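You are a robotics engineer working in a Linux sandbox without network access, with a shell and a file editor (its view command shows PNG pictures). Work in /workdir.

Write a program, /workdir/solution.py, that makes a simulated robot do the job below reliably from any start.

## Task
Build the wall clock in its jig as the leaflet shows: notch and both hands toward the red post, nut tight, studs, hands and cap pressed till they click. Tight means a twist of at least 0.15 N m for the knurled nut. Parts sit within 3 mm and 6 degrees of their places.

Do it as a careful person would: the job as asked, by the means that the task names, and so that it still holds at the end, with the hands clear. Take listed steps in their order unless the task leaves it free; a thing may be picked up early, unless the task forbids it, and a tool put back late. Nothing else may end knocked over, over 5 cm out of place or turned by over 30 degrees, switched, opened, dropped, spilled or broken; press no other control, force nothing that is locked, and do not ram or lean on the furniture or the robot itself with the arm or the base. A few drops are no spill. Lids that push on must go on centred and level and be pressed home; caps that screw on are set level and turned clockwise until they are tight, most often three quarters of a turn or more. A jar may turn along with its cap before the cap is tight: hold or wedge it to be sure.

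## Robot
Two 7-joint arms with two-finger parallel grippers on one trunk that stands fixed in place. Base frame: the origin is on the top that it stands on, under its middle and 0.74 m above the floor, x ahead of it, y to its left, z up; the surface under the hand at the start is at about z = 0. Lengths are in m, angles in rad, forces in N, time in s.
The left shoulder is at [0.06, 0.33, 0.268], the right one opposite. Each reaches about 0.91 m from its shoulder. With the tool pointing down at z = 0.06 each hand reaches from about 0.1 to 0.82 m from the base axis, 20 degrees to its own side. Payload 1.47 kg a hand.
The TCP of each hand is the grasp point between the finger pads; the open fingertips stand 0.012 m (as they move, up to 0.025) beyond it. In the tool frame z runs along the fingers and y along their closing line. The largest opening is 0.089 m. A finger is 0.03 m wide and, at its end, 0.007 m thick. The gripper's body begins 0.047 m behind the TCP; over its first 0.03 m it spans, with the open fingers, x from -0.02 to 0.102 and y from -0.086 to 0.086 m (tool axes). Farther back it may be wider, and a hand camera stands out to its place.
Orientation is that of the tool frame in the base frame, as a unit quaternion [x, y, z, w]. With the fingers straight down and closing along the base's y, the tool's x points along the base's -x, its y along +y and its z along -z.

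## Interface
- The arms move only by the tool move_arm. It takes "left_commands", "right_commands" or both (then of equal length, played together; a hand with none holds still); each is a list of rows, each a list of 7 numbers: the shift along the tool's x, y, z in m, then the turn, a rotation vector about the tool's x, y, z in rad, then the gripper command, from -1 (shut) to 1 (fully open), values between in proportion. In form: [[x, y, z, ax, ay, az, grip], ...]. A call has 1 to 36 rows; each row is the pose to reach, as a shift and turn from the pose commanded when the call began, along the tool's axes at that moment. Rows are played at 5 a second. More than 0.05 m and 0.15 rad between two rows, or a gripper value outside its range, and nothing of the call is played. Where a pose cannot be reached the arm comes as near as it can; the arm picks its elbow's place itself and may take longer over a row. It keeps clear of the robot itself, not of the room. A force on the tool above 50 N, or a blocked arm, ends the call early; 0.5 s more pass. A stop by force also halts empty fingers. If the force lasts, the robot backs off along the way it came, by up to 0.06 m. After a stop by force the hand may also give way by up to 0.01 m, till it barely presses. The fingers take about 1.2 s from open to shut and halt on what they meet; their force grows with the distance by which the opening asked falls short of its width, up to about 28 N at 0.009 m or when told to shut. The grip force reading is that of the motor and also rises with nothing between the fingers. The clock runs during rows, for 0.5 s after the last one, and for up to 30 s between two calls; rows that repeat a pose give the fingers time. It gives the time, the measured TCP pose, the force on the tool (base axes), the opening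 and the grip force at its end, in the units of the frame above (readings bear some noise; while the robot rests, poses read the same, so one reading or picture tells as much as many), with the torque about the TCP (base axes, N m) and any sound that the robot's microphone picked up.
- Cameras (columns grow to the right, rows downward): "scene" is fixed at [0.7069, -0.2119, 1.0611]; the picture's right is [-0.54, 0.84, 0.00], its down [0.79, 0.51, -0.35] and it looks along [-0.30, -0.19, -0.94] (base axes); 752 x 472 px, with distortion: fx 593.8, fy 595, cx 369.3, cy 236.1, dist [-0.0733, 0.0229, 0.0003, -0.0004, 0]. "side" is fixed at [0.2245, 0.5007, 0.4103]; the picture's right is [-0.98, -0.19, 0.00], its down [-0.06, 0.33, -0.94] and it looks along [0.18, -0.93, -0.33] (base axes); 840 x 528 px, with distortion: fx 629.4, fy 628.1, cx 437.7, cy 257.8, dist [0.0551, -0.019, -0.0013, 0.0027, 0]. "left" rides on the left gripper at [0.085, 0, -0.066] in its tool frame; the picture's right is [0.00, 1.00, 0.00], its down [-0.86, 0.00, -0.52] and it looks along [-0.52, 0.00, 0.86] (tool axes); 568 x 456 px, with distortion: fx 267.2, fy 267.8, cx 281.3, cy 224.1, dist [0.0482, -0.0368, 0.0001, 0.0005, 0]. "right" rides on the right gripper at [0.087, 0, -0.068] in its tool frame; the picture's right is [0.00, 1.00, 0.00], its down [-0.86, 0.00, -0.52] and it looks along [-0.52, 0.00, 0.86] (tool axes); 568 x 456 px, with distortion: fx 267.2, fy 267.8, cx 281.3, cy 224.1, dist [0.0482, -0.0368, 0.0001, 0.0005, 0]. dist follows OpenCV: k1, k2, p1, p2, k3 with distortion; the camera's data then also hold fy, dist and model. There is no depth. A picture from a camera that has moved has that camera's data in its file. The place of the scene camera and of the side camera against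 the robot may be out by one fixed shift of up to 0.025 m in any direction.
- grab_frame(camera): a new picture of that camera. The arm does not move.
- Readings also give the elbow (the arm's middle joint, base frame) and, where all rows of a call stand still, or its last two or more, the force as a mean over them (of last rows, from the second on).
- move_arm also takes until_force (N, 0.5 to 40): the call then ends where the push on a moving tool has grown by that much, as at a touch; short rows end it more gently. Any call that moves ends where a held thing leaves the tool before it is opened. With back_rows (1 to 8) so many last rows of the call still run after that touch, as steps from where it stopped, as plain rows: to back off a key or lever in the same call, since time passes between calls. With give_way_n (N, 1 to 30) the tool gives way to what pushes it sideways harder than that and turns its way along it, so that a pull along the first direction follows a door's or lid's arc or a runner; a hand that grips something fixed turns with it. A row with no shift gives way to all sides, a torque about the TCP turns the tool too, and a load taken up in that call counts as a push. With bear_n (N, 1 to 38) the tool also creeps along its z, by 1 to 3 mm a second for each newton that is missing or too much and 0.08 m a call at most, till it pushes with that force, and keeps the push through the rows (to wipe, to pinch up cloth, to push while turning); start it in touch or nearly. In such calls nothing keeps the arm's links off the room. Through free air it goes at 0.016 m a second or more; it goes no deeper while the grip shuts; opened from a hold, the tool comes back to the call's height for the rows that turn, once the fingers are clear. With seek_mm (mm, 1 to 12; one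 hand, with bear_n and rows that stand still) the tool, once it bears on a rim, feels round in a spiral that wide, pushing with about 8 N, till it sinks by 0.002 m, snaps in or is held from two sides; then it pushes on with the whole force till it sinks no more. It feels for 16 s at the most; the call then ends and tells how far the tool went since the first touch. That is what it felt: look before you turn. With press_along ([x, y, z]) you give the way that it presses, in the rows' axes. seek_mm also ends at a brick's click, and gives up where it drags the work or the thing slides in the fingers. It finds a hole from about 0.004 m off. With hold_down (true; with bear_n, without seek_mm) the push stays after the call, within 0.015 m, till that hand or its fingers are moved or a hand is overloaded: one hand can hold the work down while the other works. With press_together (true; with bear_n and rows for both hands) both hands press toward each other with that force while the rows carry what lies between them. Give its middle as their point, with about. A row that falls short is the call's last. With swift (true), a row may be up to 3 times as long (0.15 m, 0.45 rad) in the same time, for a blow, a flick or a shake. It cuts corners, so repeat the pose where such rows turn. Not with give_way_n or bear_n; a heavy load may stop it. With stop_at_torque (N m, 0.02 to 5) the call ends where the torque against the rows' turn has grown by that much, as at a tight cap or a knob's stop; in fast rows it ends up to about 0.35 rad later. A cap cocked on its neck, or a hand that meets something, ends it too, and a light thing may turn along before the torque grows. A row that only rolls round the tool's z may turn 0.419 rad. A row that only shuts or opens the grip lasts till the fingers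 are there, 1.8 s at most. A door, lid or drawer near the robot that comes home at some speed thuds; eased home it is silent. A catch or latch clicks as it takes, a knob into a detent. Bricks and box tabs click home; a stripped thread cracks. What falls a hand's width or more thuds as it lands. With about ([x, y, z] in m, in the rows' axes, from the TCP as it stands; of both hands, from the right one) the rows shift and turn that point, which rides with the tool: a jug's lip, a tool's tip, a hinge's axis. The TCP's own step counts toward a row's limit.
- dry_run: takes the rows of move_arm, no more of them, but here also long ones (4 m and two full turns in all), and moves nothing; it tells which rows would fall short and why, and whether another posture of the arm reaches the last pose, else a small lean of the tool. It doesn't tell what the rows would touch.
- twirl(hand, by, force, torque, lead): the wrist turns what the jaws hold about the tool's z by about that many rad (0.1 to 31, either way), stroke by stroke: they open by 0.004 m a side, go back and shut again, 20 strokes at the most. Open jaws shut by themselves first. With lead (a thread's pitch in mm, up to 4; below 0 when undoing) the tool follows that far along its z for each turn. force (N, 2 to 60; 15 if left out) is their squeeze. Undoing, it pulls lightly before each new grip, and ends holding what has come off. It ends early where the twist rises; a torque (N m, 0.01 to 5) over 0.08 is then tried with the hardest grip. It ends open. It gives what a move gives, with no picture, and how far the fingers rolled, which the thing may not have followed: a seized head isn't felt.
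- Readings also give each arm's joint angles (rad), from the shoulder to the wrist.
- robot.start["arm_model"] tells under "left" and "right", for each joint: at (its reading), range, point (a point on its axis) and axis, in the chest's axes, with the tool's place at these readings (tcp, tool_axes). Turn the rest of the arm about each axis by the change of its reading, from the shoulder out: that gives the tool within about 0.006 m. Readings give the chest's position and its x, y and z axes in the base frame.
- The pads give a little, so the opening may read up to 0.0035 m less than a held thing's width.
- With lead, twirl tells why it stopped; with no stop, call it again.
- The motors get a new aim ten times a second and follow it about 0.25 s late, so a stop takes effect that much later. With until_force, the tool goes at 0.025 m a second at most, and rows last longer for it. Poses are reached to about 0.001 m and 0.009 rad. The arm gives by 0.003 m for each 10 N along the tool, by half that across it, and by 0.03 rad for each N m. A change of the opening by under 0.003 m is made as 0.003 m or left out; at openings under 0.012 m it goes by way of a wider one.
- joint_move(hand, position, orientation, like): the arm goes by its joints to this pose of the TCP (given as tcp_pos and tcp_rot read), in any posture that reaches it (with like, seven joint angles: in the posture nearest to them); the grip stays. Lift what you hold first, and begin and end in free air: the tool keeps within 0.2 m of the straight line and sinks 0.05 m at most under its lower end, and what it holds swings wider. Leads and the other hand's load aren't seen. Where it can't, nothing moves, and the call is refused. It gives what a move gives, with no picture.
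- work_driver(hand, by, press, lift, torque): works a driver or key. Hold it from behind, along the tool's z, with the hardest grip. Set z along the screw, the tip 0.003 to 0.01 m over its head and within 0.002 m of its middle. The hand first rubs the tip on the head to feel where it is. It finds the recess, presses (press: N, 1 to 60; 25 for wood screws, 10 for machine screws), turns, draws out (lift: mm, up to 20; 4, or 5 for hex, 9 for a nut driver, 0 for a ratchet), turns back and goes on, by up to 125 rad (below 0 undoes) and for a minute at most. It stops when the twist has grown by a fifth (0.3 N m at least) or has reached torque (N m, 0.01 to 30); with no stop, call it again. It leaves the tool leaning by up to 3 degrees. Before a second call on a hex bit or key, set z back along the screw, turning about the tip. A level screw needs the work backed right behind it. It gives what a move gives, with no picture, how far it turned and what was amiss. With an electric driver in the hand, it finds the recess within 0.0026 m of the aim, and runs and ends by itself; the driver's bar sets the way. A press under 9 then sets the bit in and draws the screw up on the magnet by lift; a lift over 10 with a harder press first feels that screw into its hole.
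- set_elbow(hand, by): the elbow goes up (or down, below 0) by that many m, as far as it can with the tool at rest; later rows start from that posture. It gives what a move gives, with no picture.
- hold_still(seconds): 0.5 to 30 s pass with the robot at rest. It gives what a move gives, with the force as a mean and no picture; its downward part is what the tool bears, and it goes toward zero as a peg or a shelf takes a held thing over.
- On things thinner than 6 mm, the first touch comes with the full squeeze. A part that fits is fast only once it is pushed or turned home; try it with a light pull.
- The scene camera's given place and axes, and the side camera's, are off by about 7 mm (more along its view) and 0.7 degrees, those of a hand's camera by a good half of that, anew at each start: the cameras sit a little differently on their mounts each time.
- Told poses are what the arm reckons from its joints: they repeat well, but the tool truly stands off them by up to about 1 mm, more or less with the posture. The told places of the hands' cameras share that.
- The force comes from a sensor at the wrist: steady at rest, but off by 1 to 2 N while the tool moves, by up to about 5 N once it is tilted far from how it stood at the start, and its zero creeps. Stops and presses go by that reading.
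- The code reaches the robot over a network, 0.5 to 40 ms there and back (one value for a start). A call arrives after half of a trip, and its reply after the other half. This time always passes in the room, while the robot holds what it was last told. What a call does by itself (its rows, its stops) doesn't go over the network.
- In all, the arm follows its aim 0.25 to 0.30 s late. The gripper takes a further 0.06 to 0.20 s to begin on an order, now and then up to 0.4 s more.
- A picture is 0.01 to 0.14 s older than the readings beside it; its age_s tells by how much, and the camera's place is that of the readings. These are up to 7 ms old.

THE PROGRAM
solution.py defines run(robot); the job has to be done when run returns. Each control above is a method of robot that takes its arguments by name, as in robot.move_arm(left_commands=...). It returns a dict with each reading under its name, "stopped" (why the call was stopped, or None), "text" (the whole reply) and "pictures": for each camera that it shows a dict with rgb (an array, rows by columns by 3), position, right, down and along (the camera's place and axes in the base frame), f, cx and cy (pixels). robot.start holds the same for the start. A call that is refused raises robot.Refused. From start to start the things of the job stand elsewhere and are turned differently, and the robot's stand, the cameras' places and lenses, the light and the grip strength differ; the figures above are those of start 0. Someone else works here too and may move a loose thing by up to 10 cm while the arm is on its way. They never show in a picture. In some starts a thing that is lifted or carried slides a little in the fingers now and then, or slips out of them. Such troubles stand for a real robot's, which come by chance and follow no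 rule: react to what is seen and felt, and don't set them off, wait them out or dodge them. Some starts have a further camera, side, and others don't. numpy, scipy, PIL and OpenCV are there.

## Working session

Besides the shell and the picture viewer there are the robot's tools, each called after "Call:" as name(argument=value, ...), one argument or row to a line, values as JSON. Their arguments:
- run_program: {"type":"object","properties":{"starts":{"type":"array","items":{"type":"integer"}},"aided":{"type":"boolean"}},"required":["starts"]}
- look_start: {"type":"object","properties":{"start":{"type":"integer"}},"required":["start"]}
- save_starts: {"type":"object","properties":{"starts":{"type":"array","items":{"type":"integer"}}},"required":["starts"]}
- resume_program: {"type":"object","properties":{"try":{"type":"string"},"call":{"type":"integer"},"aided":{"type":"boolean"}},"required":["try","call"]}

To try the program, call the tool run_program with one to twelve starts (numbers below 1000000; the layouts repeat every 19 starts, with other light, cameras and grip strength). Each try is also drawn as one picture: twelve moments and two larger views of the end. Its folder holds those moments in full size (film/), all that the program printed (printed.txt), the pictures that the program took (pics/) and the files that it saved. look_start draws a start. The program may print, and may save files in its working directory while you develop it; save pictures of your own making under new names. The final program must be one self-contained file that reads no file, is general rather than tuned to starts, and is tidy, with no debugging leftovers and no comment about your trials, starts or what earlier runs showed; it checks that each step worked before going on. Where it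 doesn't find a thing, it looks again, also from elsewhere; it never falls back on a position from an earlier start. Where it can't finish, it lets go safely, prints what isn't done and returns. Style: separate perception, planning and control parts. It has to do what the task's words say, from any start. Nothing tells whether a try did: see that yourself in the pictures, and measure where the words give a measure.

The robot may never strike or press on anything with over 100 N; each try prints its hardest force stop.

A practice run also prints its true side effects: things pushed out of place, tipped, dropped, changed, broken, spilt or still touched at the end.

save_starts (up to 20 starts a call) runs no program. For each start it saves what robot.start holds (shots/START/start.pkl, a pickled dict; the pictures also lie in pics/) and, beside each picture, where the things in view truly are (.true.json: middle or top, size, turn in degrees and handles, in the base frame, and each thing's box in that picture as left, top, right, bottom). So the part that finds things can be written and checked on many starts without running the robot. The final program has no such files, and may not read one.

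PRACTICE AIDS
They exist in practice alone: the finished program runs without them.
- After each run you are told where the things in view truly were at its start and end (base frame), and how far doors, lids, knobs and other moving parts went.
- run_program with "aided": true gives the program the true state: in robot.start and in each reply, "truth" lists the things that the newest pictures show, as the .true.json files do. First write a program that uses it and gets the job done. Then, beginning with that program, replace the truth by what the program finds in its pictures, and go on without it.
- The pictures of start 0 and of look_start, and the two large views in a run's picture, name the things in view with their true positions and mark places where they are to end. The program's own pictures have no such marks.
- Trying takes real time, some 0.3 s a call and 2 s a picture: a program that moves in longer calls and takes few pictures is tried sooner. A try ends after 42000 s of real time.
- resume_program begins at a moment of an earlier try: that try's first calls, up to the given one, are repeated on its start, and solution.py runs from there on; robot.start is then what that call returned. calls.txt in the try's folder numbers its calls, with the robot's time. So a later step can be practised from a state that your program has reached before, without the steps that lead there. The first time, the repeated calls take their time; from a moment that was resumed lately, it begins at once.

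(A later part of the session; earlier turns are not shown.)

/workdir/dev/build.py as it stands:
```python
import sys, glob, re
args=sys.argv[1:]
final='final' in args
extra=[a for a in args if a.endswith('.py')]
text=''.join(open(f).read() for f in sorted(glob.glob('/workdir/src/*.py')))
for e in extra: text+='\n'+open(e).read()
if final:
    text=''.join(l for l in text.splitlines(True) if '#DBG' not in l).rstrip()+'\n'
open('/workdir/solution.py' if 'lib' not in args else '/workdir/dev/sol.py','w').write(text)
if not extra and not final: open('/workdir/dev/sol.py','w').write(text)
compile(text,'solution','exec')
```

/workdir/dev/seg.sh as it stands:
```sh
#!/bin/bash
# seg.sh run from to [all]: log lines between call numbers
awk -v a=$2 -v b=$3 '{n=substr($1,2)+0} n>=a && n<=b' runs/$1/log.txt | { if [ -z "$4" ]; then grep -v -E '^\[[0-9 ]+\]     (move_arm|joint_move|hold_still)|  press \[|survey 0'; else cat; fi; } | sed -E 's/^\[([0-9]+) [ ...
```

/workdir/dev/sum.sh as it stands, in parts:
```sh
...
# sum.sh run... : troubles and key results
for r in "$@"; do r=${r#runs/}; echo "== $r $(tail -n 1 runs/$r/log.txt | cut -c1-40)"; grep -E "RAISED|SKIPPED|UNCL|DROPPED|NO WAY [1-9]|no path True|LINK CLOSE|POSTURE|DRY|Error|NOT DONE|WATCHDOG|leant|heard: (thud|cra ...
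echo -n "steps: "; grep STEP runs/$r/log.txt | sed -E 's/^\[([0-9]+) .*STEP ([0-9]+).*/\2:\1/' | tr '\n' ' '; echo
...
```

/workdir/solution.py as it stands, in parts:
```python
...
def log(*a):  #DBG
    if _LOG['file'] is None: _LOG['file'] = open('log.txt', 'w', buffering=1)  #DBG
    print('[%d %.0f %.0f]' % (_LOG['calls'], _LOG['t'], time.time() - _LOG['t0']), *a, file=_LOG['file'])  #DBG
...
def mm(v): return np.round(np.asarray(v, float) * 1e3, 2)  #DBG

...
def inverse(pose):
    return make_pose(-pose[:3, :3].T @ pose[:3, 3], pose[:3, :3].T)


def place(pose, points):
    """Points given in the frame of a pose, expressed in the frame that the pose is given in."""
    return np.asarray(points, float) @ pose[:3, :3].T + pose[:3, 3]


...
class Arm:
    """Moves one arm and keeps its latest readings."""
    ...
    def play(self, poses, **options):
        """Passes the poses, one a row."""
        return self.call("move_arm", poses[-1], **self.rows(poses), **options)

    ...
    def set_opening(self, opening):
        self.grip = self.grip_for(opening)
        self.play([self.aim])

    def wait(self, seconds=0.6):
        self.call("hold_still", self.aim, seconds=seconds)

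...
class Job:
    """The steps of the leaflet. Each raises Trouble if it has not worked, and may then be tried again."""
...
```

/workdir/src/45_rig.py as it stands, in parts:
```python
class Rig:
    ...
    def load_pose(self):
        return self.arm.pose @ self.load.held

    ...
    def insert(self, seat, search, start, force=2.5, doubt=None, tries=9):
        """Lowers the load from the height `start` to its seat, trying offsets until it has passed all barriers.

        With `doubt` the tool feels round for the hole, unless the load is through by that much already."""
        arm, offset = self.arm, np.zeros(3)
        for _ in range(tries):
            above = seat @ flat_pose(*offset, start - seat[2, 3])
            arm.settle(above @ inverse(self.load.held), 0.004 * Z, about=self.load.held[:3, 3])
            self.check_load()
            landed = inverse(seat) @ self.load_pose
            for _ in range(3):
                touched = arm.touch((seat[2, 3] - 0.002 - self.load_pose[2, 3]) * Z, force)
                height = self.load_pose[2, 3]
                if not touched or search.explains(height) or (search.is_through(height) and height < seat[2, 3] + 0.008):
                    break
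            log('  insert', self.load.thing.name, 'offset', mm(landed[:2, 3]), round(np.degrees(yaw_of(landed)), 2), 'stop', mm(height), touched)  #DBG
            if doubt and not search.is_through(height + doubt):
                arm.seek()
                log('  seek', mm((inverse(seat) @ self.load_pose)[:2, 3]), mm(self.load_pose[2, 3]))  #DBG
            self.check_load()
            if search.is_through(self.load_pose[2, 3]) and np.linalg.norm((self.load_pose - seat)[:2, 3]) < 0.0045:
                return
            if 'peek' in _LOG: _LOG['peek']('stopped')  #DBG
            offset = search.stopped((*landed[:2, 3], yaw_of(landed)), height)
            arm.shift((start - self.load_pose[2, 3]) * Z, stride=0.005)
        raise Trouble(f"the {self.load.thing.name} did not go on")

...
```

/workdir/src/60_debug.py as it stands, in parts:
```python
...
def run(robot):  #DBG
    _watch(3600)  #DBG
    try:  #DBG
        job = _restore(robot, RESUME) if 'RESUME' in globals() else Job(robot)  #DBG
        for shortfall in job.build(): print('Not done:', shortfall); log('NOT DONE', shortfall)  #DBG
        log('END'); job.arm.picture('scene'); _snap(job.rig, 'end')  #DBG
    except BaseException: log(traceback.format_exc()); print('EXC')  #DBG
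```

```bash
cd /workdir && W=200 bash dev/seg.sh 040_start45 140 207 | grep -v refused | head -50; ls runs/040_start45/*stopped*
```

```text
142 part rubber washer [ 0.65 -0.88 0.69] -2.996e-13 0.824 lean 0.0 cost 4.466e-08 0.038
142 TRUTH rubber washer tool [-0.4 0.1 0.2] jig [-0.4 -0.1 -0.2] yaw 0 tilt 0 0 [0.022, 0.025]
143 scene [14.72 6.17 20.06] 0.039 0.845 0.845
146 take: touched False short -0.08
148 held [-0.12 0.05 22.31] 20.7
154 TRUTH rubber washer tool [-0.1 0.6 0.2] jig [ 0.2 -0.6 -0.2] yaw 0 tilt 0 0 [0.126, 0.129]
159 insert rubber washer offset [-0.09 -0.17] -0.08 stop 84.99 True
160 seek [-4.91 0.8 ] 65.69
161 TRUTH rubber washer tool [ 4.3 -0.6 0.2] jig [ 3.3 2.8 -0.2] yaw -20 tilt 2 0 [0.065, 0.069]
168 insert rubber washer offset [0.33 0.29] -0.08 stop 104.89 True
169 seek [-2.41 1.81] 92.29
170 TRUTH rubber washer tool [ 3.7 -0.1 -0.2] jig [3. 2.1 0.2] yaw -21 tilt 2 1 [0.092, 0.096]
174 insert rubber washer offset [0.23 0.17] -0.19 stop 104.69 True
175 seek [-2.93 -0.55] 84.09
176 TRUTH rubber washer tool [ 3.8 -0.3 -0.4] jig [3. 2.3 0.4] yaw -21 tilt 2 0 [0.084, 0.088]
179 insert rubber washer offset [-0.04 0.41] -0.19 stop 104.39 True
180 seek [-0.89 -1.49] 92.29
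181 TRUTH rubber washer tool [ 4.2 0.2 -0.2] jig [3.6 2.1 0.2] yaw -21 tilt 2 0 [0.092, 0.096]
186 insert rubber washer offset [0.24 0.47] -0.19 stop 104.69 True
187 seek [-2.8 1.05] 84.79
188 TRUTH rubber washer tool [ 4.3 0.2 -0.7] jig [3.7 2.3 0.7] yaw -21 tilt 2 0 [0.085, 0.089]
193 insert rubber washer offset [-1.07 -3.18] -0.08 stop 104.29 True
194 seek [-4. -2.73] 84.79
195 TRUTH rubber washer tool [ 3.4 -0. -0.7] jig [2.8 1.9 0.7] yaw -20 tilt 2 0 [0.085, 0.089]
198 insert rubber washer offset [-3.06 0.23] -0.08 stop 84.69 True
199 seek [-3.22 -0.33] 65.79
207 shaft [ 0.95 -0.65 0.04] 0.715 2
207 seated rubber washer [-0.29 -0.04 -1.5 ] [-0. 0. -0.] 0.572
207 TRUTH rubber washer tool [-0.3 0.4 0.6] jig [ 0.5 -0.3 -0.5] yaw 11 tilt 0 0 [0.063, 0.066]
207 STEP 5 the clock face
runs/040_start45/0161_stopped.pkl
runs/040_start45/0170_stopped.pkl
runs/040_start45/0176_stopped.pkl
runs/040_start45/0181_stopped.pkl
runs/040_start45/0188_stopped.pkl
runs/040_start45/0195_stopped.pkl
```

```bash
cd /workdir && sed -i 's/np.linalg.norm((self.load_pose - seat)\[:2, 3\]) < 0.0045/np.linalg.norm((self.load_pose - seat)[:2, 3]) < 0.0065/' src/45_rig.py && sed -i 's/_watch(3600)/_watch(6000)/' src/60_debug.py && cat > dev/e21.py <<'EOF'
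_call0 = Arm.call
_INJ = {}
def _call(self, control, aim, **arguments):
    reply = _call0(self, control, aim, **arguments)
    job = _INJ.get('job')
    if job is None or job.rig is None or job.rig.load is None or _INJ.get('busy'): return reply
    load = job.rig.load
    name = load.thing.name
    if name not in _INJ['plan'] or control == 'hold_still': return reply
    if _INJ.get('load') is not load: _INJ['load'], _INJ['n'] = load, 0
    _INJ['n'] += 1
    near = np.linalg.norm((job.rig.load_pose - job.bench.shaft)[:2, 3]) < 0.02
    if _INJ['n'] >= _INJ['plan'][name] or near:
        del _INJ['plan'][name]; _INJ['busy'] = True
        log('INJECT DROPPED', name, _INJ['n'], mm(place(inverse(job.bench.jig), job.rig.load_pose[:3, 3])))
        grip = self.grip
        self.set_opening(self.opening + 0.006); self.wait(0.5); self.grip = grip; self.play([self.aim]); self.wait(0.5)
        self.lost_load = True; _INJ['busy'] = False
    return self.reply
Arm.call = _call
_build0 = Job.build
def _build(self):
    rnd = np.random.default_rng(int(self.robot.start['pictures']['scene']['rgb'].astype(int).sum()))
    flats = rnd.choice(['hanger', 'rubber washer', 'brass washer', 'hour hand', 'minute hand'], 3, replace=False).tolist()
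    _INJ['plan'] = {n: int(rnd.integers(1, 7)) for n in flats + [rnd.choice(['cap', 'stud', 'nut']).item()]}
    _INJ['job'] = self; log('INJECT plan', _INJ['plan'])
    return _build0(self)
Job.build = _build
EOF
python3 dev/build.py dev/e21.py && tail -5 solution.py && rm -rf runs/00* runs/01* runs/02*; du -sh runs
```

```text
    flats = rnd.choice(['hanger', 'rubber washer', 'brass washer', 'hour hand', 'minute hand'], 3, replace=False).tolist()
    _INJ['plan'] = {n: int(rnd.integers(1, 7)) for n in flats + [rnd.choice(['cap', 'stud', 'nut']).item()]}
    _INJ['job'] = self; log('INJECT plan', _INJ['plan'])
    return _build0(self)
Job.build = _build
7.7G	runs
```

Call:
run_program(
  starts=[1,2,3,5,6,8,9,11],
  aided=true,
)

```text
start 1: the program ran to its end; ended at 4188 s after 2967 calls; force stops 0; side effects: none; picture: runs/041_start1/film.png
truly, at the start (base frame, m): steel hanger middle [0.229, -0.164, 0.023], turned 42.0 degrees; rubber washer middle [0.352, -0.3, 0.024], turned 132.0 degrees; poured clock face middle [0.731, -0.55, 0.043], turned 132.0 degrees; brass washer middle [0.317, -0.261, 0.023], turned 132.0 degrees; knurled nut middle [0.403, -0.488, 0.005], turned -80.0 degrees; hour stud middle [0.566, -0.3, 0.006], turned -127.0 degrees; hour stud middle [0.283, -0.004, 0.006], turned 178.0 degrees; hour stud middle [0.381, -0.38, 0.006], turned 47.0 degrees; hour stud middle [0.291, -0.107, 0.008], turned 39.0 degrees; short hour hand middle [0.292, -0.318, 0.026], turned 42.0 degrees; long minute hand middle [0.211, -0.229, 0.026], turned 42.0 degrees; white cap middle [0.56, -0.501, 0.006], turned -92.0 degrees; clock movement middle [0.499, -0.392, 0.075], turned 135.0 degrees; leaflet middle [0.332, -0.659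, 0.133], turned 137.0 degrees; parts board middle [0.281, -0.229, 0.011], turned 132.0 degrees
truly, at the end (base frame, m): steel hanger middle [0.483, -0.409, 0.062], turned 135.0 degrees; rubber washer middle [0.375, -0.327, 0.002], turned -32.0 degrees; poured clock face middle [0.498, -0.392, 0.069], turned 135.0 degrees; brass washer middle [0.29, -0.219, 0.018], turned -129.0 degrees; knurled nut middle [0.498, -0.394, 0.077], turned 71.0 degrees; hour stud middle [0.442, -0.449, 0.074], turned 119.0 degrees; hour stud middle [0.555, -0.449, 0.074], turned 90.0 degrees; hour stud middle [0.441, -0.336, 0.074], turned 91.0 degrees; hour stud middle [0.554, -0.336, 0.074], turned 82.0 degrees; short hour hand middle [0.481, -0.399, 0.09], turned 106.0 degrees; long minute hand middle [0.588, -0.271, 0.004], turned 83.0 degrees; white cap middle [0.514, -0.359, 0.078], turned 155.0 degrees; parts board middle [0.28, -0.229, 0.011], turned 131.0 degrees
SKIPPED the brass washer the arm found no way to the brass washer
SKIPPED the hour hand a hour hand was not found
SKIPPED the minute hand the arm found no way to the minute hand
SKIPPED the cap a cap was not found

start 2: the program ran to its end; ended at 2003 s after 1357 calls; force stops 0; side effects: none; picture: runs/041_start2/film.png
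truly, at the start (base frame, m): steel hanger middle [0.134, 0.032, 0.023], turned 132.0 degrees; rubber washer middle [0.269, 0.155, 0.024], turned -138.0 degrees; poured clock face middle [0.401, 0.435, 0.043], turned -130.0 degrees; brass washer middle [0.231, 0.12, 0.023], turned -138.0 degrees; knurled nut middle [0.258, 0.331, 0.005], turned -144.0 degrees; hour stud middle [0.424, 0.337, 0.006], turned 133.0 degrees; hour stud middle [0.366, 0.06, 0.006], turned 159.0 degrees; hour stud middle [0.184, -0.103, 0.006], turned 81.0 degrees; hour stud middle [0.177, 0.287, 0.006], turned 67.0 degrees; short hour hand middle [0.288, 0.096, 0.026], turned 132.0 degrees; long minute hand middle [0.199, 0.015, 0.026], turned 132.0 degrees; white cap middle [0.458, 0.296, 0.006], turned 39.0 degrees; leaflet middle [0.567, 0.049, 0.133], turned -136.0 degrees; drying stand middle [0.401, 0.435, 0.02], turned -130.0 degrees; clock movement middle [0.357, 0.251, 0.075], turned -135.0 degrees
truly, at the end (base frame, m): steel hanger middle [0.371, 0.237, 0.062], turned -136.0 degrees; rubber washer middle [0.356, 0.251, 0.064], turned -87.0 degrees; poured clock face middle [0.356, 0.251, 0.068], turned -135.0 degrees; brass washer middle [0.357, 0.251, 0.072], turned -106.0 degrees; knurled nut middle [0.356, 0.251, 0.078], turned -173.0 degrees; hour stud middle [0.3, 0.194, 0.074], turned -116.0 degrees; hour stud middle [0.3, 0.307, 0.074], turned 60.0 degrees; hour stud middle [0.413, 0.307, 0.074], turned -90.0 degrees; hour stud middle [0.413, 0.194, 0.074], turned -115.0 degrees; short hour hand middle [0.368, 0.24, 0.089], turned -133.0 degrees; long minute hand middle [0.375, 0.233, 0.096], turned -134.0 degrees; white cap middle [0.356, 0.251, 0.106], turned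 39.0 degrees; clock movement middle [0.356, 0.251, 0.075], turned -135.0 degrees; drying stand middle [0.401, 0.435, 0.02], turned -130.0 degrees; parts board middle [0.199, 0.084, 0.011], turned -138.0 degrees; leaflet middle [0.567, 0.049, 0.133], turned -136.0 degrees
SKIPPED the hanger the arm found no way to the hanger
SKIPPED the rubber washer the arm found no way to the rubber washer
SKIPPED the hour hand the arm found no way to the hour hand

start 3: the program ran to its end; ended at 1947 s after 1282 calls; force stops 0; side effects: none; picture: runs/041_start3/film.png
truly, at the start (base frame, m): steel hanger middle [0.217, 0.189, 0.023], turned 135.0 degrees; rubber washer middle [0.346, 0.318, 0.024], turned -135.0 degrees; poured clock face middle [0.686, 0.567, 0.043], turned -132.0 degrees; brass washer middle [0.31, 0.282, 0.023], turned -135.0 degrees; knurled nut middle [0.377, 0.059, 0.005], turned -84.0 degrees; hour stud middle [0.351, 0.484, 0.006], turned 160.0 degrees; hour stud middle [0.294, 0.098, 0.006], turned 28.0 degrees; hour stud middle [0.163, 0.356, 0.006], turned -148.0 degrees; hour stud middle [0.34, 0.421, 0.006], turned -33.0 degrees; short hour hand middle [0.368, 0.259, 0.026], turned 135.0 degrees; long minute hand middle [0.283, 0.174, 0.026], turned 135.0 degrees; white cap middle [0.437, 0.222, 0.006], turned 162.0 degrees; clock movement middle [0.463, 0.428, 0.075], turned -135.0 degrees; drying stand middle [0.686, 0.567, 0.02], turned -132.0 degrees; parts board middle [0.279, 0.244, 0.011], turned -135.0 degrees; leaflet middle [0.674, 0.19, 0.133], turned -145.0 degrees
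truly, at the end (base frame, m): steel hanger middle [0.472, 0.2, 0.001], turned -95.0 degrees; rubber washer middle [0.463, 0.428, 0.064], turned -130.0 degrees; poured clock face middle [0.463, 0.429, 0.068], turned -135.0 degrees; brass washer middle [0.463, 0.429, 0.072], turned 111.0 degrees; knurled nut middle [0.463, 0.428, 0.078], turned 108.0 degrees; hour stud middle [0.52, 0.372, 0.074], turned 60.0 degrees; hour stud middle [0.52, 0.485, 0.074], turned 111.0 degrees; hour stud middle [0.407, 0.372, 0.074], turned 73.0 degrees; hour stud middle [0.407, 0.485, 0.074], turned 8.0 degrees; short hour hand middle [0.475, 0.416, 0.09], turned -135.0 degrees; long minute hand middle [0.482, 0.408, 0.097], turned -136.0 degrees; white cap middle [0.464, 0.427, 0.107], turned 177.0 degrees; clock movement middle [0.463, 0.428, 0.076], turned -135.0 degrees; leaflet middle [0.674, 0.19, 0.133], turned -145.0 degrees; parts board middle [0.278, 0.244, 0.011], turned -134.0 degrees; drying stand middle [0.686, 0.567, 0.02], turned -132.0 degrees
SKIPPED the hanger the arm found no way to the hanger
SKIPPED the rubber washer the arm found no way to the rubber washer
SKIPPED the hour hand the arm found no way to the hour hand

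start 5: the program ran to its end; ended at 1610 s after 1078 calls; force stops 0; side effects: none; picture: runs/041_start5/film.png
truly, at the start (base frame, m): steel hanger middle [0.338, -0.178, 0.023], turned 42.0 degrees; rubber washer middle [0.461, -0.314, 0.024], turned 132.0 degrees; poured clock face middle [0.716, -0.539, 0.043], turned 171.0 degrees; brass washer middle [0.426, -0.275, 0.023], turned 132.0 degrees; knurled nut middle [0.589, -0.248, 0.005], turned 95.0 degrees; hour stud middle [0.581, -0.336, 0.006], turned 40.0 degrees; hour stud middle [0.423, -0.032, 0.006], turned -125.0 degrees; hour stud middle [0.292, -0.32, 0.006], turned 85.0 degrees; hour stud middle [0.216, -0.295, 0.006], turned 170.0 degrees; short hour hand middle [0.401, -0.333, 0.026], turned 42.0 degrees; long minute hand middle [0.32, -0.243, 0.026], turned 42.0 degrees; white cap middle [0.323, -0.446, 0.006], turned 115.0 degrees; leaflet middle [0.258, -0.564, 0.133], turned 135.0 degrees; clock movement middle [0.534, -0.428, 0.075], turned 135.0 degrees; parts board middle [0.39, -0.243, 0.011], turned 132.0 degrees; drying stand middle [0.716, -0.539, 0.02], turned 171.0 degrees
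truly, at the end (base frame, m): steel hanger middle [0.52, -0.442, 0.062], turned 135.0 degrees; rubber washer middle [0.535, -0.428, 0.064], turned 94.0 degrees; poured clock face middle [0.534, -0.428, 0.068], turned 135.0 degrees; brass washer middle [0.534, -0.428, 0.072], turned 134.0 degrees; knurled nut middle [0.534, -0.427, 0.078], turned 68.0 degrees; hour stud middle [0.477, -0.484, 0.074], turned 104.0 degrees; hour stud middle [0.591, -0.484, 0.074], turned 92.0 degrees; hour stud middle [0.591, -0.371, 0.074], turned 87.0 degrees; hour stud middle [0.478, -0.371, 0.074], turned 76.0 degrees; short hour hand middle [0.461, -0.392, 0.075], turned 101.0 degrees; long minute hand middle [0.515, -0.445, 0.096], turned 132.0 degrees; white cap middle [0.534, -0.427, 0.106], turned 129.0 degrees; clock movement middle [0.534, -0.427, 0.075], turned 135.0 degrees; leaflet middle [0.258, -0.564, 0.133], turned 135.0 degrees; parts board middle [0.39, -0.243, 0.011], turned 132.0 degrees; drying stand middle [0.716, -0.539, 0.02], turned 171.0 degrees
SKIPPED the hanger the arm found no way to the hanger
SKIPPED the hour hand the arm found no way to the hour hand

start 6: the program ran to its end; ended at 1553 s after 1012 calls; force stops 0; side effects: none; picture: runs/041_start6/film.png
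truly, at the start (base frame, m): steel hanger middle [0.263, 0.256, 0.023], turned 135.0 degrees; rubber washer middle [0.392, 0.386, 0.024], turned -135.0 degrees; poured clock face middle [0.692, 0.645, 0.043], turned -164.0 degrees; brass washer middle [0.355, 0.349, 0.023], turned -135.0 degrees; knurled nut middle [0.38, 0.611, 0.005], turned -144.0 degrees; hour stud middle [0.5, 0.283, 0.006], turned 110.0 degrees; hour stud middle [0.156, 0.504, 0.006], turned 134.0 degrees; hour stud middle [0.24, 0.451, 0.006], turned -35.0 degrees; hour stud middle [0.352, 0.043, 0.006], turned 66.0 degrees; short hour hand middle [0.414, 0.327, 0.026], turned 135.0 degrees; long minute hand middle [0.33, 0.242, 0.026], turned 135.0 degrees; white cap middle [0.173, 0.462, 0.006], turned 51.0 degrees; clock movement middle [0.498, 0.463, 0.075], turned -135.0 degrees; parts board middle [0.325, 0.311, 0.011], turned -135.0 degrees
truly, at the end (base frame, m): steel hanger middle [0.514, 0.448, 0.062], turned -135.0 degrees; rubber washer middle [0.499, 0.463, 0.064], turned -135.0 degrees; poured clock face middle [0.499, 0.463, 0.068], turned -135.0 degrees; brass washer middle [0.499, 0.463, 0.072], turned -153.0 degrees; knurled nut middle [0.498, 0.463, 0.078], turned 179.0 degrees; hour stud middle [0.442, 0.52, 0.074], turned -86.0 degrees; hour stud middle [0.442, 0.407, 0.074], turned -90.0 degrees; hour stud middle [0.555, 0.52, 0.074], turned -90.0 degrees; hour stud middle [0.555, 0.407, 0.074], turned -86.0 degrees; short hour hand middle [0.414, 0.328, 0.026], turned 135.0 degrees; long minute hand middle [0.336, 0.249, 0.026], turned 135.0 degrees; white cap middle [0.499, 0.463, 0.107], turned -10.0 degrees
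SKIPPED the brass washer the arm found no way to the brass washer
SKIPPED the hour hand the arm found no way to the hour hand
SKIPPED the minute hand the arm found no way to the minute hand
SKIPPED the cap a cap was not found

start 8: the program ran to its end; ended at 2109 s after 1470 calls; force stops 0; side effects: none; picture: runs/041_start8/film.png
truly, at the start (base frame, m): steel hanger middle [0.247, -0.15, 0.023], turned 44.0 degrees; rubber washer middle [0.374, -0.282, 0.024], turned 134.0 degrees; poured clock face middle [0.705, -0.591, 0.043], turned 164.0 degrees; brass washer middle [0.338, -0.245, 0.023], turned 134.0 degrees; knurled nut middle [0.386, -0.487, 0.005], turned -50.0 degrees; hour stud middle [0.33, -0.008, 0.006], turned -160.0 degrees; hour stud middle [0.55, -0.127, 0.006], turned 176.0 degrees; hour stud middle [0.464, -0.273, 0.006], turned -153.0 degrees; hour stud middle [0.315, -0.444, 0.006], turned 32.0 degrees; short hour hand middle [0.315, -0.302, 0.026], turned 44.0 degrees; long minute hand middle [0.232, -0.216, 0.026], turned 44.0 degrees; white cap middle [0.292, -0.198, 0.02], turned -23.0 degrees; clock movement middle [0.499, -0.392, 0.075], turned 135.0 degrees; leaflet middle [0.232, -0.573, 0.133], turned 132.0 degrees; parts board middle [0.301, -0.213, 0.011], turned 134.0 degrees; drying stand middle [0.705, -0.591, 0.02], turned 164.0 degrees
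truly, at the end (base frame, m): steel hanger middle [0.483, -0.408, 0.062], turned 135.0 degrees; rubber washer middle [0.498, -0.393, 0.064], turned 98.0 degrees; poured clock face middle [0.498, -0.393, 0.068], turned 135.0 degrees; brass washer middle [0.499, -0.393, 0.072], turned 111.0 degrees; knurled nut middle [0.498, -0.393, 0.078], turned -57.0 degrees; hour stud middle [0.555, -0.337, 0.074], turned -153.0 degrees; hour stud middle [0.442, -0.45, 0.074], turned -95.0 degrees; hour stud middle [0.555, -0.45, 0.074], turned 98.0 degrees; hour stud middle [0.442, -0.336, 0.074], turned 88.0 degrees; short hour hand middle [0.486, -0.404, 0.089], turned 134.0 degrees; long minute hand middle [0.481, -0.412, 0.096], turned 138.0 degrees; white cap middle [0.498, -0.393, 0.107], turned -65.0 degrees; clock movement middle [0.498, -0.393, 0.075], turned 135.0 degrees; drying stand middle [0.705, -0.591, 0.02], turned 164.0 degrees; white tip cap middle [0.837, -0.7, 0.025], turned 135.0 degrees; navy tip cap middle [0.823, -0.747, 0.025], turned 135.0 degrees
SKIPPED the rubber washer the arm found no way to the rubber washer
SKIPPED the brass washer the arm found no way to the brass washer
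SKIPPED the minute hand the arm found no way to the minute hand
SKIPPED the cap a cap was not found

start 9: the program ran to its end; ended at 2182 s after 1565 calls; force stops 0; side effects: none; picture: runs/041_start9/film.png
truly, at the start (base frame, m): steel hanger middle [0.252, 0.154, 0.023], turned 135.0 degrees; rubber washer middle [0.382, 0.283, 0.024], turned -135.0 degrees; poured clock face middle [0.648, 0.531, 0.043], turned -147.0 degrees; brass washer middle [0.345, 0.246, 0.023], turned -135.0 degrees; knurled nut middle [0.4, 0.068, 0.005], turned -65.0 degrees; hour stud middle [0.199, 0.371, 0.006], turned -149.0 degrees; hour stud middle [0.39, 0.459, 0.006], turned -170.0 degrees; hour stud middle [0.173, 0.094, 0.006], turned -155.0 degrees; hour stud middle [0.591, 0.254, 0.006], turned 99.0 degrees; short hour hand middle [0.403, 0.224, 0.026], turned 135.0 degrees; long minute hand middle [0.318, 0.139, 0.026], turned 135.0 degrees; white cap middle [0.468, 0.109, 0.006], turned -77.0 degrees; clock movement middle [0.498, 0.393, 0.075], turned -135.0 degrees; leaflet middle [0.64, 0.091, 0.133], turned -135.0 degrees; parts board middle [0.315, 0.209, 0.011], turned -135.0 degrees
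truly, at the end (base frame, m): steel hanger middle [0.513, 0.377, 0.062], turned -136.0 degrees; rubber washer middle [0.498, 0.392, 0.064], turned -106.0 degrees; poured clock face middle [0.498, 0.393, 0.068], turned -135.0 degrees; brass washer middle [0.499, 0.392, 0.072], turned -105.0 degrees; knurled nut middle [0.498, 0.392, 0.078], turned -34.0 degrees; hour stud middle [0.441, 0.449, 0.074], turned 74.0 degrees; hour stud middle [0.555, 0.336, 0.074], turned -73.0 degrees; hour stud middle [0.555, 0.449, 0.074], turned 94.0 degrees; hour stud middle [0.441, 0.336, 0.074], turned 82.0 degrees; short hour hand middle [0.509, 0.38, 0.089], turned -137.0 degrees; long minute hand middle [0.515, 0.372, 0.096], turned -139.0 degrees; white cap middle [0.498, 0.392, 0.106], turned 131.0 degrees; clock movement middle [0.498, 0.392, 0.075], turned -135.0 degrees; drying stand middle [0.648, 0.531, 0.02], turned -147.0 degrees; parts board middle [0.315, 0.209, 0.011], turned -135.0 degrees; leaflet middle [0.644, 0.088, 0.133], turned -134.0 degrees
SKIPPED the rubber washer the arm found no way to the rubber washer
SKIPPED the hour hand the arm found no way to the hour hand
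SKIPPED the minute hand the arm found no way to the minute hand

start 11: the program ran to its end; ended at 2792 s after 1731 calls; force stops 0; side effects: none; picture: runs/041_start11/film.png
truly, at the start (base frame, m): steel hanger middle [0.139, 0.2, 0.023], turned 131.0 degrees; rubber washer middle [0.278, 0.319, 0.024], turned -139.0 degrees; poured clock face middle [0.587, 0.592, 0.043], turned -113.0 degrees; brass washer middle [0.239, 0.285, 0.023], turned -139.0 degrees; knurled nut middle [0.566, 0.334, 0.005], turned -67.0 degrees; hour stud middle [0.036, 0.135, 0.006], turned -98.0 degrees; hour stud middle [0.32, 0.063, 0.006], turned 173.0 degrees; hour stud middle [0.482, 0.204, 0.006], turned -30.0 degrees; hour stud middle [0.384, 0.212, 0.006], turned 172.0 degrees; short hour hand middle [0.295, 0.259, 0.026], turned 131.0 degrees; long minute hand middle [0.204, 0.18, 0.026], turned 131.0 degrees; white cap middle [0.288, 0.479, 0.006], turned 161.0 degrees; clock movement middle [0.428, 0.393, 0.075], turned -135.0 degrees; leaflet middle [0.574, 0.118, 0.133], turned -136.0 degrees
truly, at the end (base frame, m): steel hanger middle [0.443, 0.377, 0.062], turned -135.0 degrees; rubber washer middle [0.171, 0.282, 0.016], turned 126.0 degrees; poured clock face middle [0.428, 0.393, 0.069], turned -135.0 degrees; brass washer middle [0.428, 0.392, 0.073], turned 7.0 degrees; knurled nut middle [0.429, 0.391, 0.078], turned -63.0 degrees; hour stud middle [0.485, 0.336, 0.074], turned -129.0 degrees; hour stud middle [0.372, 0.336, 0.074], turned 97.0 degrees; hour stud middle [0.485, 0.449, 0.074], turned 67.0 degrees; hour stud middle [0.372, 0.449, 0.074], turned 104.0 degrees; short hour hand middle [0.442, 0.379, 0.09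], turned -135.0 degrees; long minute hand middle [0.428, 0.348, 0.074], turned 66.0 degrees; white cap middle [0.394, 0.389, 0.078], turned 70.0 degrees; drying stand middle [0.587, 0.592, 0.02], turned -113.0 degrees; clock movement middle [0.429, 0.391, 0.077], turned -135.0 degrees; white tip cap middle [0.735, 0.731, 0.025], turned -135.0 degrees; navy tip cap middle [0.782, 0.717, 0.025], turned -135.0 degrees
SKIPPED the hanger the arm found no way to the hanger
SKIPPED the rubber washer the arm found no way to the rubber washer
SKIPPED the minute hand the arm found no way to the minute hand
SKIPPED the cap the fingers cannot get at a cap
```

```bash
cd /workdir; for s in 2 3 5 9; do echo "== $s"; grep -E "INJECT|RAISED|SKIPPED|stray|Error" runs/041_start$s/log.txt | sed -E 's/^\[([0-9]+) [0-9]+ [0-9]+\] */\1 /; s/ +/ /g; s/([0-9]\.[0-9]{2})[0-9]+/\1/g' | awk '{k=$0; sub(/^[0-9]+ /,"",k); if(k!=p)print; p=k}' | cut -c1-120; done
```

```text
== 2
0 INJECT plan {'hour hand': 4, 'rubber washer': 6, 'hanger': 3, 'nut': 4}
80 INJECT DROPPED nut 4 [-206.23 116.08 38.96]
85 RAISED the nut slipped out of the fingers
154 RAISED the fingers cannot get at a stud
214 INJECT DROPPED hanger 3 [ -0.01 0.72 127.66]
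219 RAISED the hanger slipped out of the fingers
245 stray hanger [-26.48 80.27 4.09] [0.01 0.02 0.99] 0.30
253 stray hanger [-43.04 45.76 31.06] [ 0.01 -0.07 0.99 ] 0.39
261 stray hanger [-60.22 -66.1 2.32] [0.01 0.01 0.99] 0.71
262 RAISED the arm found no way to the hanger
262 SKIPPED the hanger
279 INJECT DROPPED rubber washer 4 [ 0.16 0.16 127.24]
284 RAISED the rubber washer slipped out of the fingers
311 stray rubber washer [-80.94 49.59 -1.28] [0.01 0.16 0.98] 0.23
317 stray rubber washer [-20.95 90.33 3.59] [ 0.87 -0.04 0.48 ] 0.16
325 stray rubber washer [108.43 -58.54 8.83] [0.03 0.18 0.98] 0.37
345 stray rubber washer [-31.15 98.6 10.93] [0.24 0.28 0.92] 0.15
351 stray rubber washer [-75.91 53.66 7.83] [-0.47 0.17 0.86] 0.32
357 stray rubber washer [-33.85 74.43 -3.6 ] [0.16 0.85 0.48] 0.48
372 stray rubber washer [-85.16 104.55 0. ] [0. 0. 1.] 0.0
378 stray rubber washer [-31.52 80.72 -21.96] [-0.06 -0.29 0.95] 0.2
385 stray rubber washer [-18.43 79.63 1.61] [-0.09 -0.27 0.95] 0.28
433 stray rubber washer [-79.76 43.12 4.6 ] [0.10 0.24 0.96] 0.30
440 stray rubber washer [-16.72 80.02 1.31] [ 0.31 -0.11 0.94] 0.22
446 stray rubber washer [103.77 61.86 -4.64] [0.11 0.13 0.98] 0.57
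447 RAISED the arm found no way to the rubber washer
447 SKIPPED the rubber washer
984 INJECT DROPPED hour hand 4 [ -0.36 -0.01 127.16]
989 RAISED the hour hand slipped out of the fingers
1012 stray hour hand [ 8.84 -105.68 69.08] [ 0.03 -0.03 0.99] 0.32
1018 stray hour hand [44.65 31.72 88.01] [-0.00 -0.14 -0.98] 0.39
1024 stray hour hand [20.53 96.16 72.08] [-0.09 -0.00 0.99] 0.32
1044 stray hour hand [-92.36 27.92 70.36] [-0.09 -0.05 -0.99] 0.28
1050 stray hour hand [-16.21 95.83 71.09] [-0.13 -0.13 0.98] 0.36
1056 stray hour hand [-105.25 -20.62 101.03] [-0.02 0.29 -0.95] 0.28
1082 stray hour hand [-67.64 21.23 -0.3 ] [0.25 0.00 0.96] 0.42
1090 stray hour hand [ -30.41 -100.22 -0.69] [ 0.14 -0.32 -0.93] 0.32
1094 stray hour hand [ -3.91 -53.56 25.54] [-0.09 -0.00 -0.99] 0.53
1142 stray hour hand [29.98 92.95 71.12] [-0.02 0.07 -0.99] 0.23
1148 stray hour hand [-19.52 95.69 74.4 ] [-0.09 0.13 -0.98] 0.31
1154 stray hour hand [-96.56 -20.3 70.15] [ 0.09 -0.05 0.99] 0.39
1196 stray hour hand [-13.97 92.48 66.78] [ 0.08 -0.07 -0.99] 0.42
1202 stray hour hand [-96.02 -18.28 75.42] [-0.15 -0.12 -0.97] 0.27
1208 stray hour hand [-16.62 96.86 72.22] [-0.01 0.02 -0.99] 0.29
1253 stray hour hand [-31.74 58.81 10. ] [0. 0. 1.] 0.0
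1259 stray hour hand [ 70.07 -69.26 -1.37] [ 0.18 -0.13 0.97] 0.60
1260 RAISED the arm found no way to the hour hand
1260 SKIPPED the hour hand
== 3
0 INJECT plan {'hanger': 5, 'rubber washer': 3, 'hour hand': 5, 'stud': 2}
76 INJECT DROPPED stud 2 [-85.81 -93.29 63.71]
82 RAISED the stud slipped out of the fingers
217 RAISED the stud turned in the fingers
253 INJECT DROPPED hanger 5 [206.35 -52.51 278.47]
259 RAISED the hanger slipped out of the fingers
285 stray hanger [ -0.28 -60.05 7.5 ] [ 0.04 -0.07 0.99] 0.28
291 stray hanger [-27.11 -64. 6.97] [-0.00 -0.27 0.96] 0.21
297 stray hanger [-40.15 -45.95 37.83] [0.09 0.01 0.99] 0.38
314 stray hanger [-64.71 38.47 -5.81] [0.09 0.27 0.95] 0.46
322 stray hanger [67.74 61.43 7.62] [ 0.01 -0.05 0.99] 0.52
328 stray hanger [ 95.47 65. -36.45] [-0.20 0.43 0.87] 0.61
329 RAISED the arm found no way to the hanger
329 SKIPPED the hanger
346 INJECT DROPPED rubber washer 3 [ 0.03 -0.34 127.17]
351 RAISED the rubber washer slipped out of the fingers
380 stray rubber washer [-12.67 -60.03 9.37] [0.05 0.06 0.99] 0.20
387 stray rubber washer [-55.94 34.59 -8.5 ] [-0.26 0.10 0.95] 0.0
395 stray rubber washer [32.74 18.45 10.72] [-0.09 -0.02 0.99] 0.5
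416 stray rubber washer [-60.71 31.4 6.21] [0.09 0.47 0.87] 0.42
423 stray rubber washer [46.3 39.24 11.65] [ 0.07 -0.01 0.99] 0.32
430 stray rubber washer [62.14 73.4 7.05] [0.02 0.01 0.99] 0.23
450 stray rubber washer [-49.81 40.83 31.81] [-0.15 0.20 0.96] 0.27
458 stray rubber washer [41.92 14.55 1.27] [-0.02 0.32 0.94] 0.0
466 stray rubber washer [-59.83 47.31 4.37] [-0.15 0.12 0.97] 0.55
467 RAISED the arm found no way to the rubber washer
467 SKIPPED the rubber washer
1034 INJECT DROPPED hour hand 3 [ 0.9 0. 126.78]
1039 RAISED the hour hand slipped out of the fingers
1062 stray hour hand [-96.24 -14.41 68.86] [ 0.05 0.10 -0.99] 0.40
1068 stray hour hand [ -14.57 -104.37 72.81] [ 0.13 -0.20 -0.96] 0.25
1074 stray hour hand [96.65 12.53 83.48] [-0.04 -0.06 0.99] 0.26
1100 stray hour hand [-102.45 -21.24 55.24] [0.09 0.38 0.91] 0.36
1106 stray hour hand [ -9.78 -93.85 103.09] [ 0.22 0.02 -0.97] 0.39
1112 stray hour hand [ 23.68 103.9 65.6 ] [ 0.05 0.41 -0.91] 0.29
1141 stray hour hand [29.1 64.33 -0.53] [ 0.14 0.21 -0.96] 0.8
1142 RAISED the arm found no way to the hour hand
1142 SKIPPED the hour hand
== 5
0 INJECT plan {'hanger': 5, 'hour hand': 3, 'rubber washer': 3, 'nut': 2}
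80 INJECT DROPPED nut 2 [-165.08 -88.26 60.43]
86 RAISED the nut slipped out of the fingers
216 INJECT DROPPED hanger 3 [ 0.33 0.25 126.8 ]
221 RAISED the hanger slipped out of the fingers
247 stray hanger [-51.55 -43.48 30.45] [0.29 0.11 0.94] 0.34
253 stray hanger [ 29.26 -60.8 5.19] [-0.03 -0.06 0.99] 0.73
254 RAISED the arm found no way to the hanger
254 SKIPPED the hanger
274 RAISED the fingers missed the rubber washer
292 INJECT DROPPED rubber washer 3 [ -28.34 -131.4 126.69]
298 RAISED the rubber washer slipped out of the fingers
324 stray rubber washer [ 42.04 -64.5 40.72] [-0.35 0.04 0.93] 0.28
330 stray rubber washer [-22.61 -91.61 -0.01] [ 0.12 -0.12 0.98 ] 0.79
871 INJECT DROPPED hour hand 3 [ 15. -71.88 127.99]
877 RAISED the hour hand slipped out of the fingers
900 stray hour hand [ -5.95 100.3 45.79] [-0.03 0.01 0.99] 0.58
900 RAISED the arm found no way to the hour hand
900 SKIPPED the hour hand
917 RAISED the minute hand slipped out of the fingers
944 stray minute hand [ -24.37 -208.19 18. ] [0.12 0.05 0.99 ] 0.93
958 RAISED the fingers met something above the minute hand
== 9
0 INJECT plan {'hour hand': 6, 'minute hand': 4, 'rubber washer': 6, 'cap': 6}
168 INJECT DROPPED rubber washer 3 [ -0.49 0.49 127.27]
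173 RAISED the rubber washer slipped out of the fingers
201 stray rubber washer [ 51.96 -39.17 29.74] [ 0.17 -0.11 0.97] 0.29
208 stray rubber washer [71.49 62.27 26.13] [-0.35 -0.21 0.90] 0.11
214 stray rubber washer [-53.21 7.74 27.52] [-0.02 -0.23 0.97] 0.16
232 stray rubber washer [-70.17 33.9 15.1 ] [ 0.23 -0.33 0.91] 0.36
242 stray rubber washer [36.79 54.44 30.26] [0.15 0.24 0.95] 0.19
249 stray rubber washer [43.57 -3.15 25.33] [-0.29 -0.31 0.90] 0.25
273 stray rubber washer [37.54 11.37 -0.82] [0.02 0.47 0.88 ] 0.0
281 stray rubber washer [122.17 1.91 13.32] [ 0.03 -0.10 0.99] 0.27
289 stray rubber washer [-23.09 60.66 5.91] [-0.02 -0.29 0.95] 0.29
340 stray rubber washer [37.06 8.43 -0.73] [ 0.10 -0.04 0.99] 0.0
348 stray rubber washer [-5.19 97.3 -0.41] [0.45 0.08 0.88 ] 0.26
358 stray rubber washer [54.39 24.17 10.62] [-0.04 -0.11 0.99] 0.31
403 stray rubber washer [-69.28 34.51 17.82] [ 0.17 -0.35 0.91] 0.32
409 stray rubber washer [ -9.99 97.16 -50.06] [ 0.24 -0.15 0.95] 0.33
409 stray rubber washer [ 42. 154. 0.] [0. 0. 1.] 0.0
457 stray rubber washer [ 10.84 97.47 -14.46] [-0.15 0.13 0.97] 0.24
463 stray rubber washer [46.35 38.56 10.5 ] [ 0.11 -0.06 0.99] 0.34
470 stray rubber washer [ -0.85 105.2 -19.2 ] [-0.20 -0.26 0.94] 0.35
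470 RAISED a rubber washer was not found
521 stray rubber washer [38.03 8.42 -0.31] [0.12 0.04 0.99 ] 0.0
529 stray rubber washer [-54.62 -9.13 20.87] [-0.04 -0.22 0.97 ] 0.11
535 stray rubber washer [-0.21 77.54 6.5 ] [-0.15 0.42 0.89] 0.34
582 stray rubber washer [ -9.57 120.74 -3.33] [-0.03 -0.07 0.99] 0.22
589 stray rubber washer [-47.24 35.94 6.45] [ 0.40 -0.13 0.90] 0.63
589 RAISED the arm found no way to the rubber washer
590 SKIPPED the rubber washer
1123 INJECT DROPPED hour hand 3 [ -0.3 0.41 127.07]
1128 RAISED the hour hand slipped out of the fingers
1151 stray hour hand [-96.49 -19.09 72.44] [0.09 0.02 0.99] 0.33
1157 stray hour hand [-21.06 94.6 64.48] [ 0.02 0.01 -0.99] 0.42
1163 stray hour hand [-18.93 -96.04 69.12] [0.03 0.09 0.99] 0.37
1186 stray hour hand [29.17 94.28 70.74] [ 0.00 0.05 -0.99] 0.33
1192 stray hour hand [ 98.42 61.53 -11.33] [ 0.03 -0.02 0.99] 0.0
1198 stray hour hand [ 39.78 53.2 -18.59] [ 0.16 0.26 -0.94] 0.96
1199 RAISED the arm found no way to the hour hand
1199 SKIPPED the hour hand
1214 INJECT DROPPED minute hand 3 [ 0.74 -0.84 127. ]
1219 RAISED the minute hand slipped out of the fingers
1242 stray minute hand [-28.15 99.67 79.59] [ 0.30 -0.41 0.85] 0.25
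1248 stray minute hand [-97.53 28.93 76.03] [ 0.07 0.08 -0.99] 0.29
1254 stray minute hand [-97.89 -11.41 71.19] [0.17 0.01 0.98] 0.26
1280 stray minute hand [-94.97 37.95 73.49] [ 0.08 -0.15 0.98] 0.3
1286 stray minute hand [-98.2 -23.49 66.25] [0.11 0.14 0.98] 0.27
1292 stray minute hand [ 18.9 -97.09 78.26] [-0.07 0.36 0.92] 0.35
1318 stray minute hand [-35.91 -61.11 -10.31] [ 0.28 -0.33 0.89] 0.65
1319 RAISED the arm found no way to the minute hand
1319 SKIPPED the minute hand
1342 INJECT DROPPED cap 3 [ 0.58 0.07 126.82]
1347 RAISED the cap slipped out of the fingers
```

```bash
cd /workdir; for s in 1 6 8 11; do echo "== $s"; grep -E "INJECT DR|RAISED|SKIPPED|stray|Error" runs/041_start$s/log.txt | awk '!/stray/ || $NF>0.5' | sed -E 's/^\[([0-9]+) [0-9]+ [0-9]+\] */\1 /; s/ +/ /g; s/([0-9]\.[0-9]{2})[0-9]+/\1/g; s/ out of the fingers//' | awk '{k=$0; sub(/^[0-9]+ /,"",k); if(k!=p)print; p=k}' | grep -v slipped | cut -c1-120; done
```

```text
== 1
244 stray rubber washer [ 36.54 -134.64 -0.61] [-0.03 -0.13 0.99 ] 0.83
262 INJECT DROPPED rubber washer 4 [ 0.61 0.34 126.52]
377 stray rubber washer [ 39.36 -133.66 0.1 ] [-0.06 -0.02 0.99] 0.85
461 INJECT DROPPED brass washer 2 [ 34.86 -221.18 73.5 ]
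530 stray brass washer [107.95 61.22 -1.17] [-0.28 0.16 0.94] 0.87
531 RAISED the arm found no way to the brass washer
531 SKIPPED the brass washer
552 INJECT DROPPED nut 1 [135.93 -0.55 34.39]
1083 RAISED the hour hand does not lie on its seat
1201 stray hour hand [ 27.39 -66.86 -5.76] [-0.04 -0.07 0.99] 0.51
1373 RAISED a hour hand was not found
2060 SKIPPED the hour hand
2077 INJECT DROPPED minute hand 3 [-100.5 -83.95 155.26]
2191 stray minute hand [-62.21 -61.84 -4.26] [-0.33 -0.10 0.93] 0.51
2197 stray minute hand [-22.3 -60.54 -0.75] [-0.08 -0.04 0.99] 0.64
2198 RAISED the arm found no way to the minute hand
2198 SKIPPED the minute hand
2240 RAISED the cap does not lie on its seat
2440 RAISED a cap was not found
2965 SKIPPED the cap
== 6
200 INJECT DROPPED brass washer 3 [ 0.69 1.02 126.72]
280 stray brass washer [113.92 53.23 -18.71] [-0.02 0.48 0.87] 0.77
281 RAISED the arm found no way to the brass washer
281 SKIPPED the brass washer
694 INJECT DROPPED hour hand 2 [ 36.48 -140.86 69.93]
724 stray hour hand [105.71 -0.06 39.33] [-0.07 -0.12 0.98] 0.63
724 RAISED the arm found no way to the hour hand
724 SKIPPED the hour hand
738 INJECT DROPPED minute hand 2 [ 37.24 -250.35 68.75]
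817 stray minute hand [-107.64 -33.49 29.03] [-0.08 -0.51 -0.85 ] 0.68
817 RAISED the arm found no way to the minute hand
817 SKIPPED the minute hand
871 INJECT DROPPED cap 3 [ 1.78 -0.32 127.12]
985 RAISED a cap was not found
1010 SKIPPED the cap
== 8
145 INJECT DROPPED rubber washer 3 [ 0.26 1.35 126.77]
224 stray rubber washer [107.51 60.81 -5.58] [-0.43 0.01 0.90] 0.52
232 stray rubber washer [-60.25 -83.17 -12.79] [0.04 0.10 0.99] 0.58
233 RAISED the arm found no way to the rubber washer
233 SKIPPED the rubber washer
291 INJECT DROPPED brass washer 3 [ 1.13 0.82 126.08]
331 stray brass washer [ 17.48 -56.97 67.27] [0.32 0.12 0.93] 0.75
331 RAISED the arm found no way to the brass washer
331 SKIPPED the brass washer
486 RAISED the stud has moved
832 INJECT DROPPED minute hand 6 [ 0.3 -0.26 126.79]
947 stray minute hand [-59.36 -31.01 28.88] [ 0.26 0.36 -0.89] 0.75
948 RAISED the arm found no way to the minute hand
948 SKIPPED the minute hand
967 RAISED the fingers met something above the cap
990 INJECT DROPPED cap 3 [ -0.19 -0.54 126.69]
1084 RAISED the arm ran into something
1214 RAISED a cap was not found
1468 SKIPPED the cap
== 11
75 INJECT DROPPED hanger 3 [ 0.29 -0.92 126.54]
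110 stray hanger [-55.6 -60.12 8.22] [-0.00 -0.00 1. ] 0.55
111 RAISED the arm found no way to the hanger
111 SKIPPED the hanger
368 stray rubber washer [ 6.34 60.9 4.1 ] [ 0.00 -0.16 0.98] 0.77
369 RAISED the arm found no way to the rubber washer
369 SKIPPED the rubber washer
462 INJECT DROPPED nut 1 [140.32 55.79 37.31]
971 RAISED the hour hand has moved
1032 INJECT DROPPED minute hand 6 [ 1.11 -1.6 126.37]
1142 stray minute hand [109.8 63.81 5. ] [ 0.17 -0.12 -0.97] 0.70
1143 RAISED the arm found no way to the minute hand
1143 SKIPPED the minute hand
1226 RAISED the cap does not lie on its seat
1432 RAISED a cap was not found
1723 RAISED the fingers cannot get at a cap
1729 SKIPPED the cap
```

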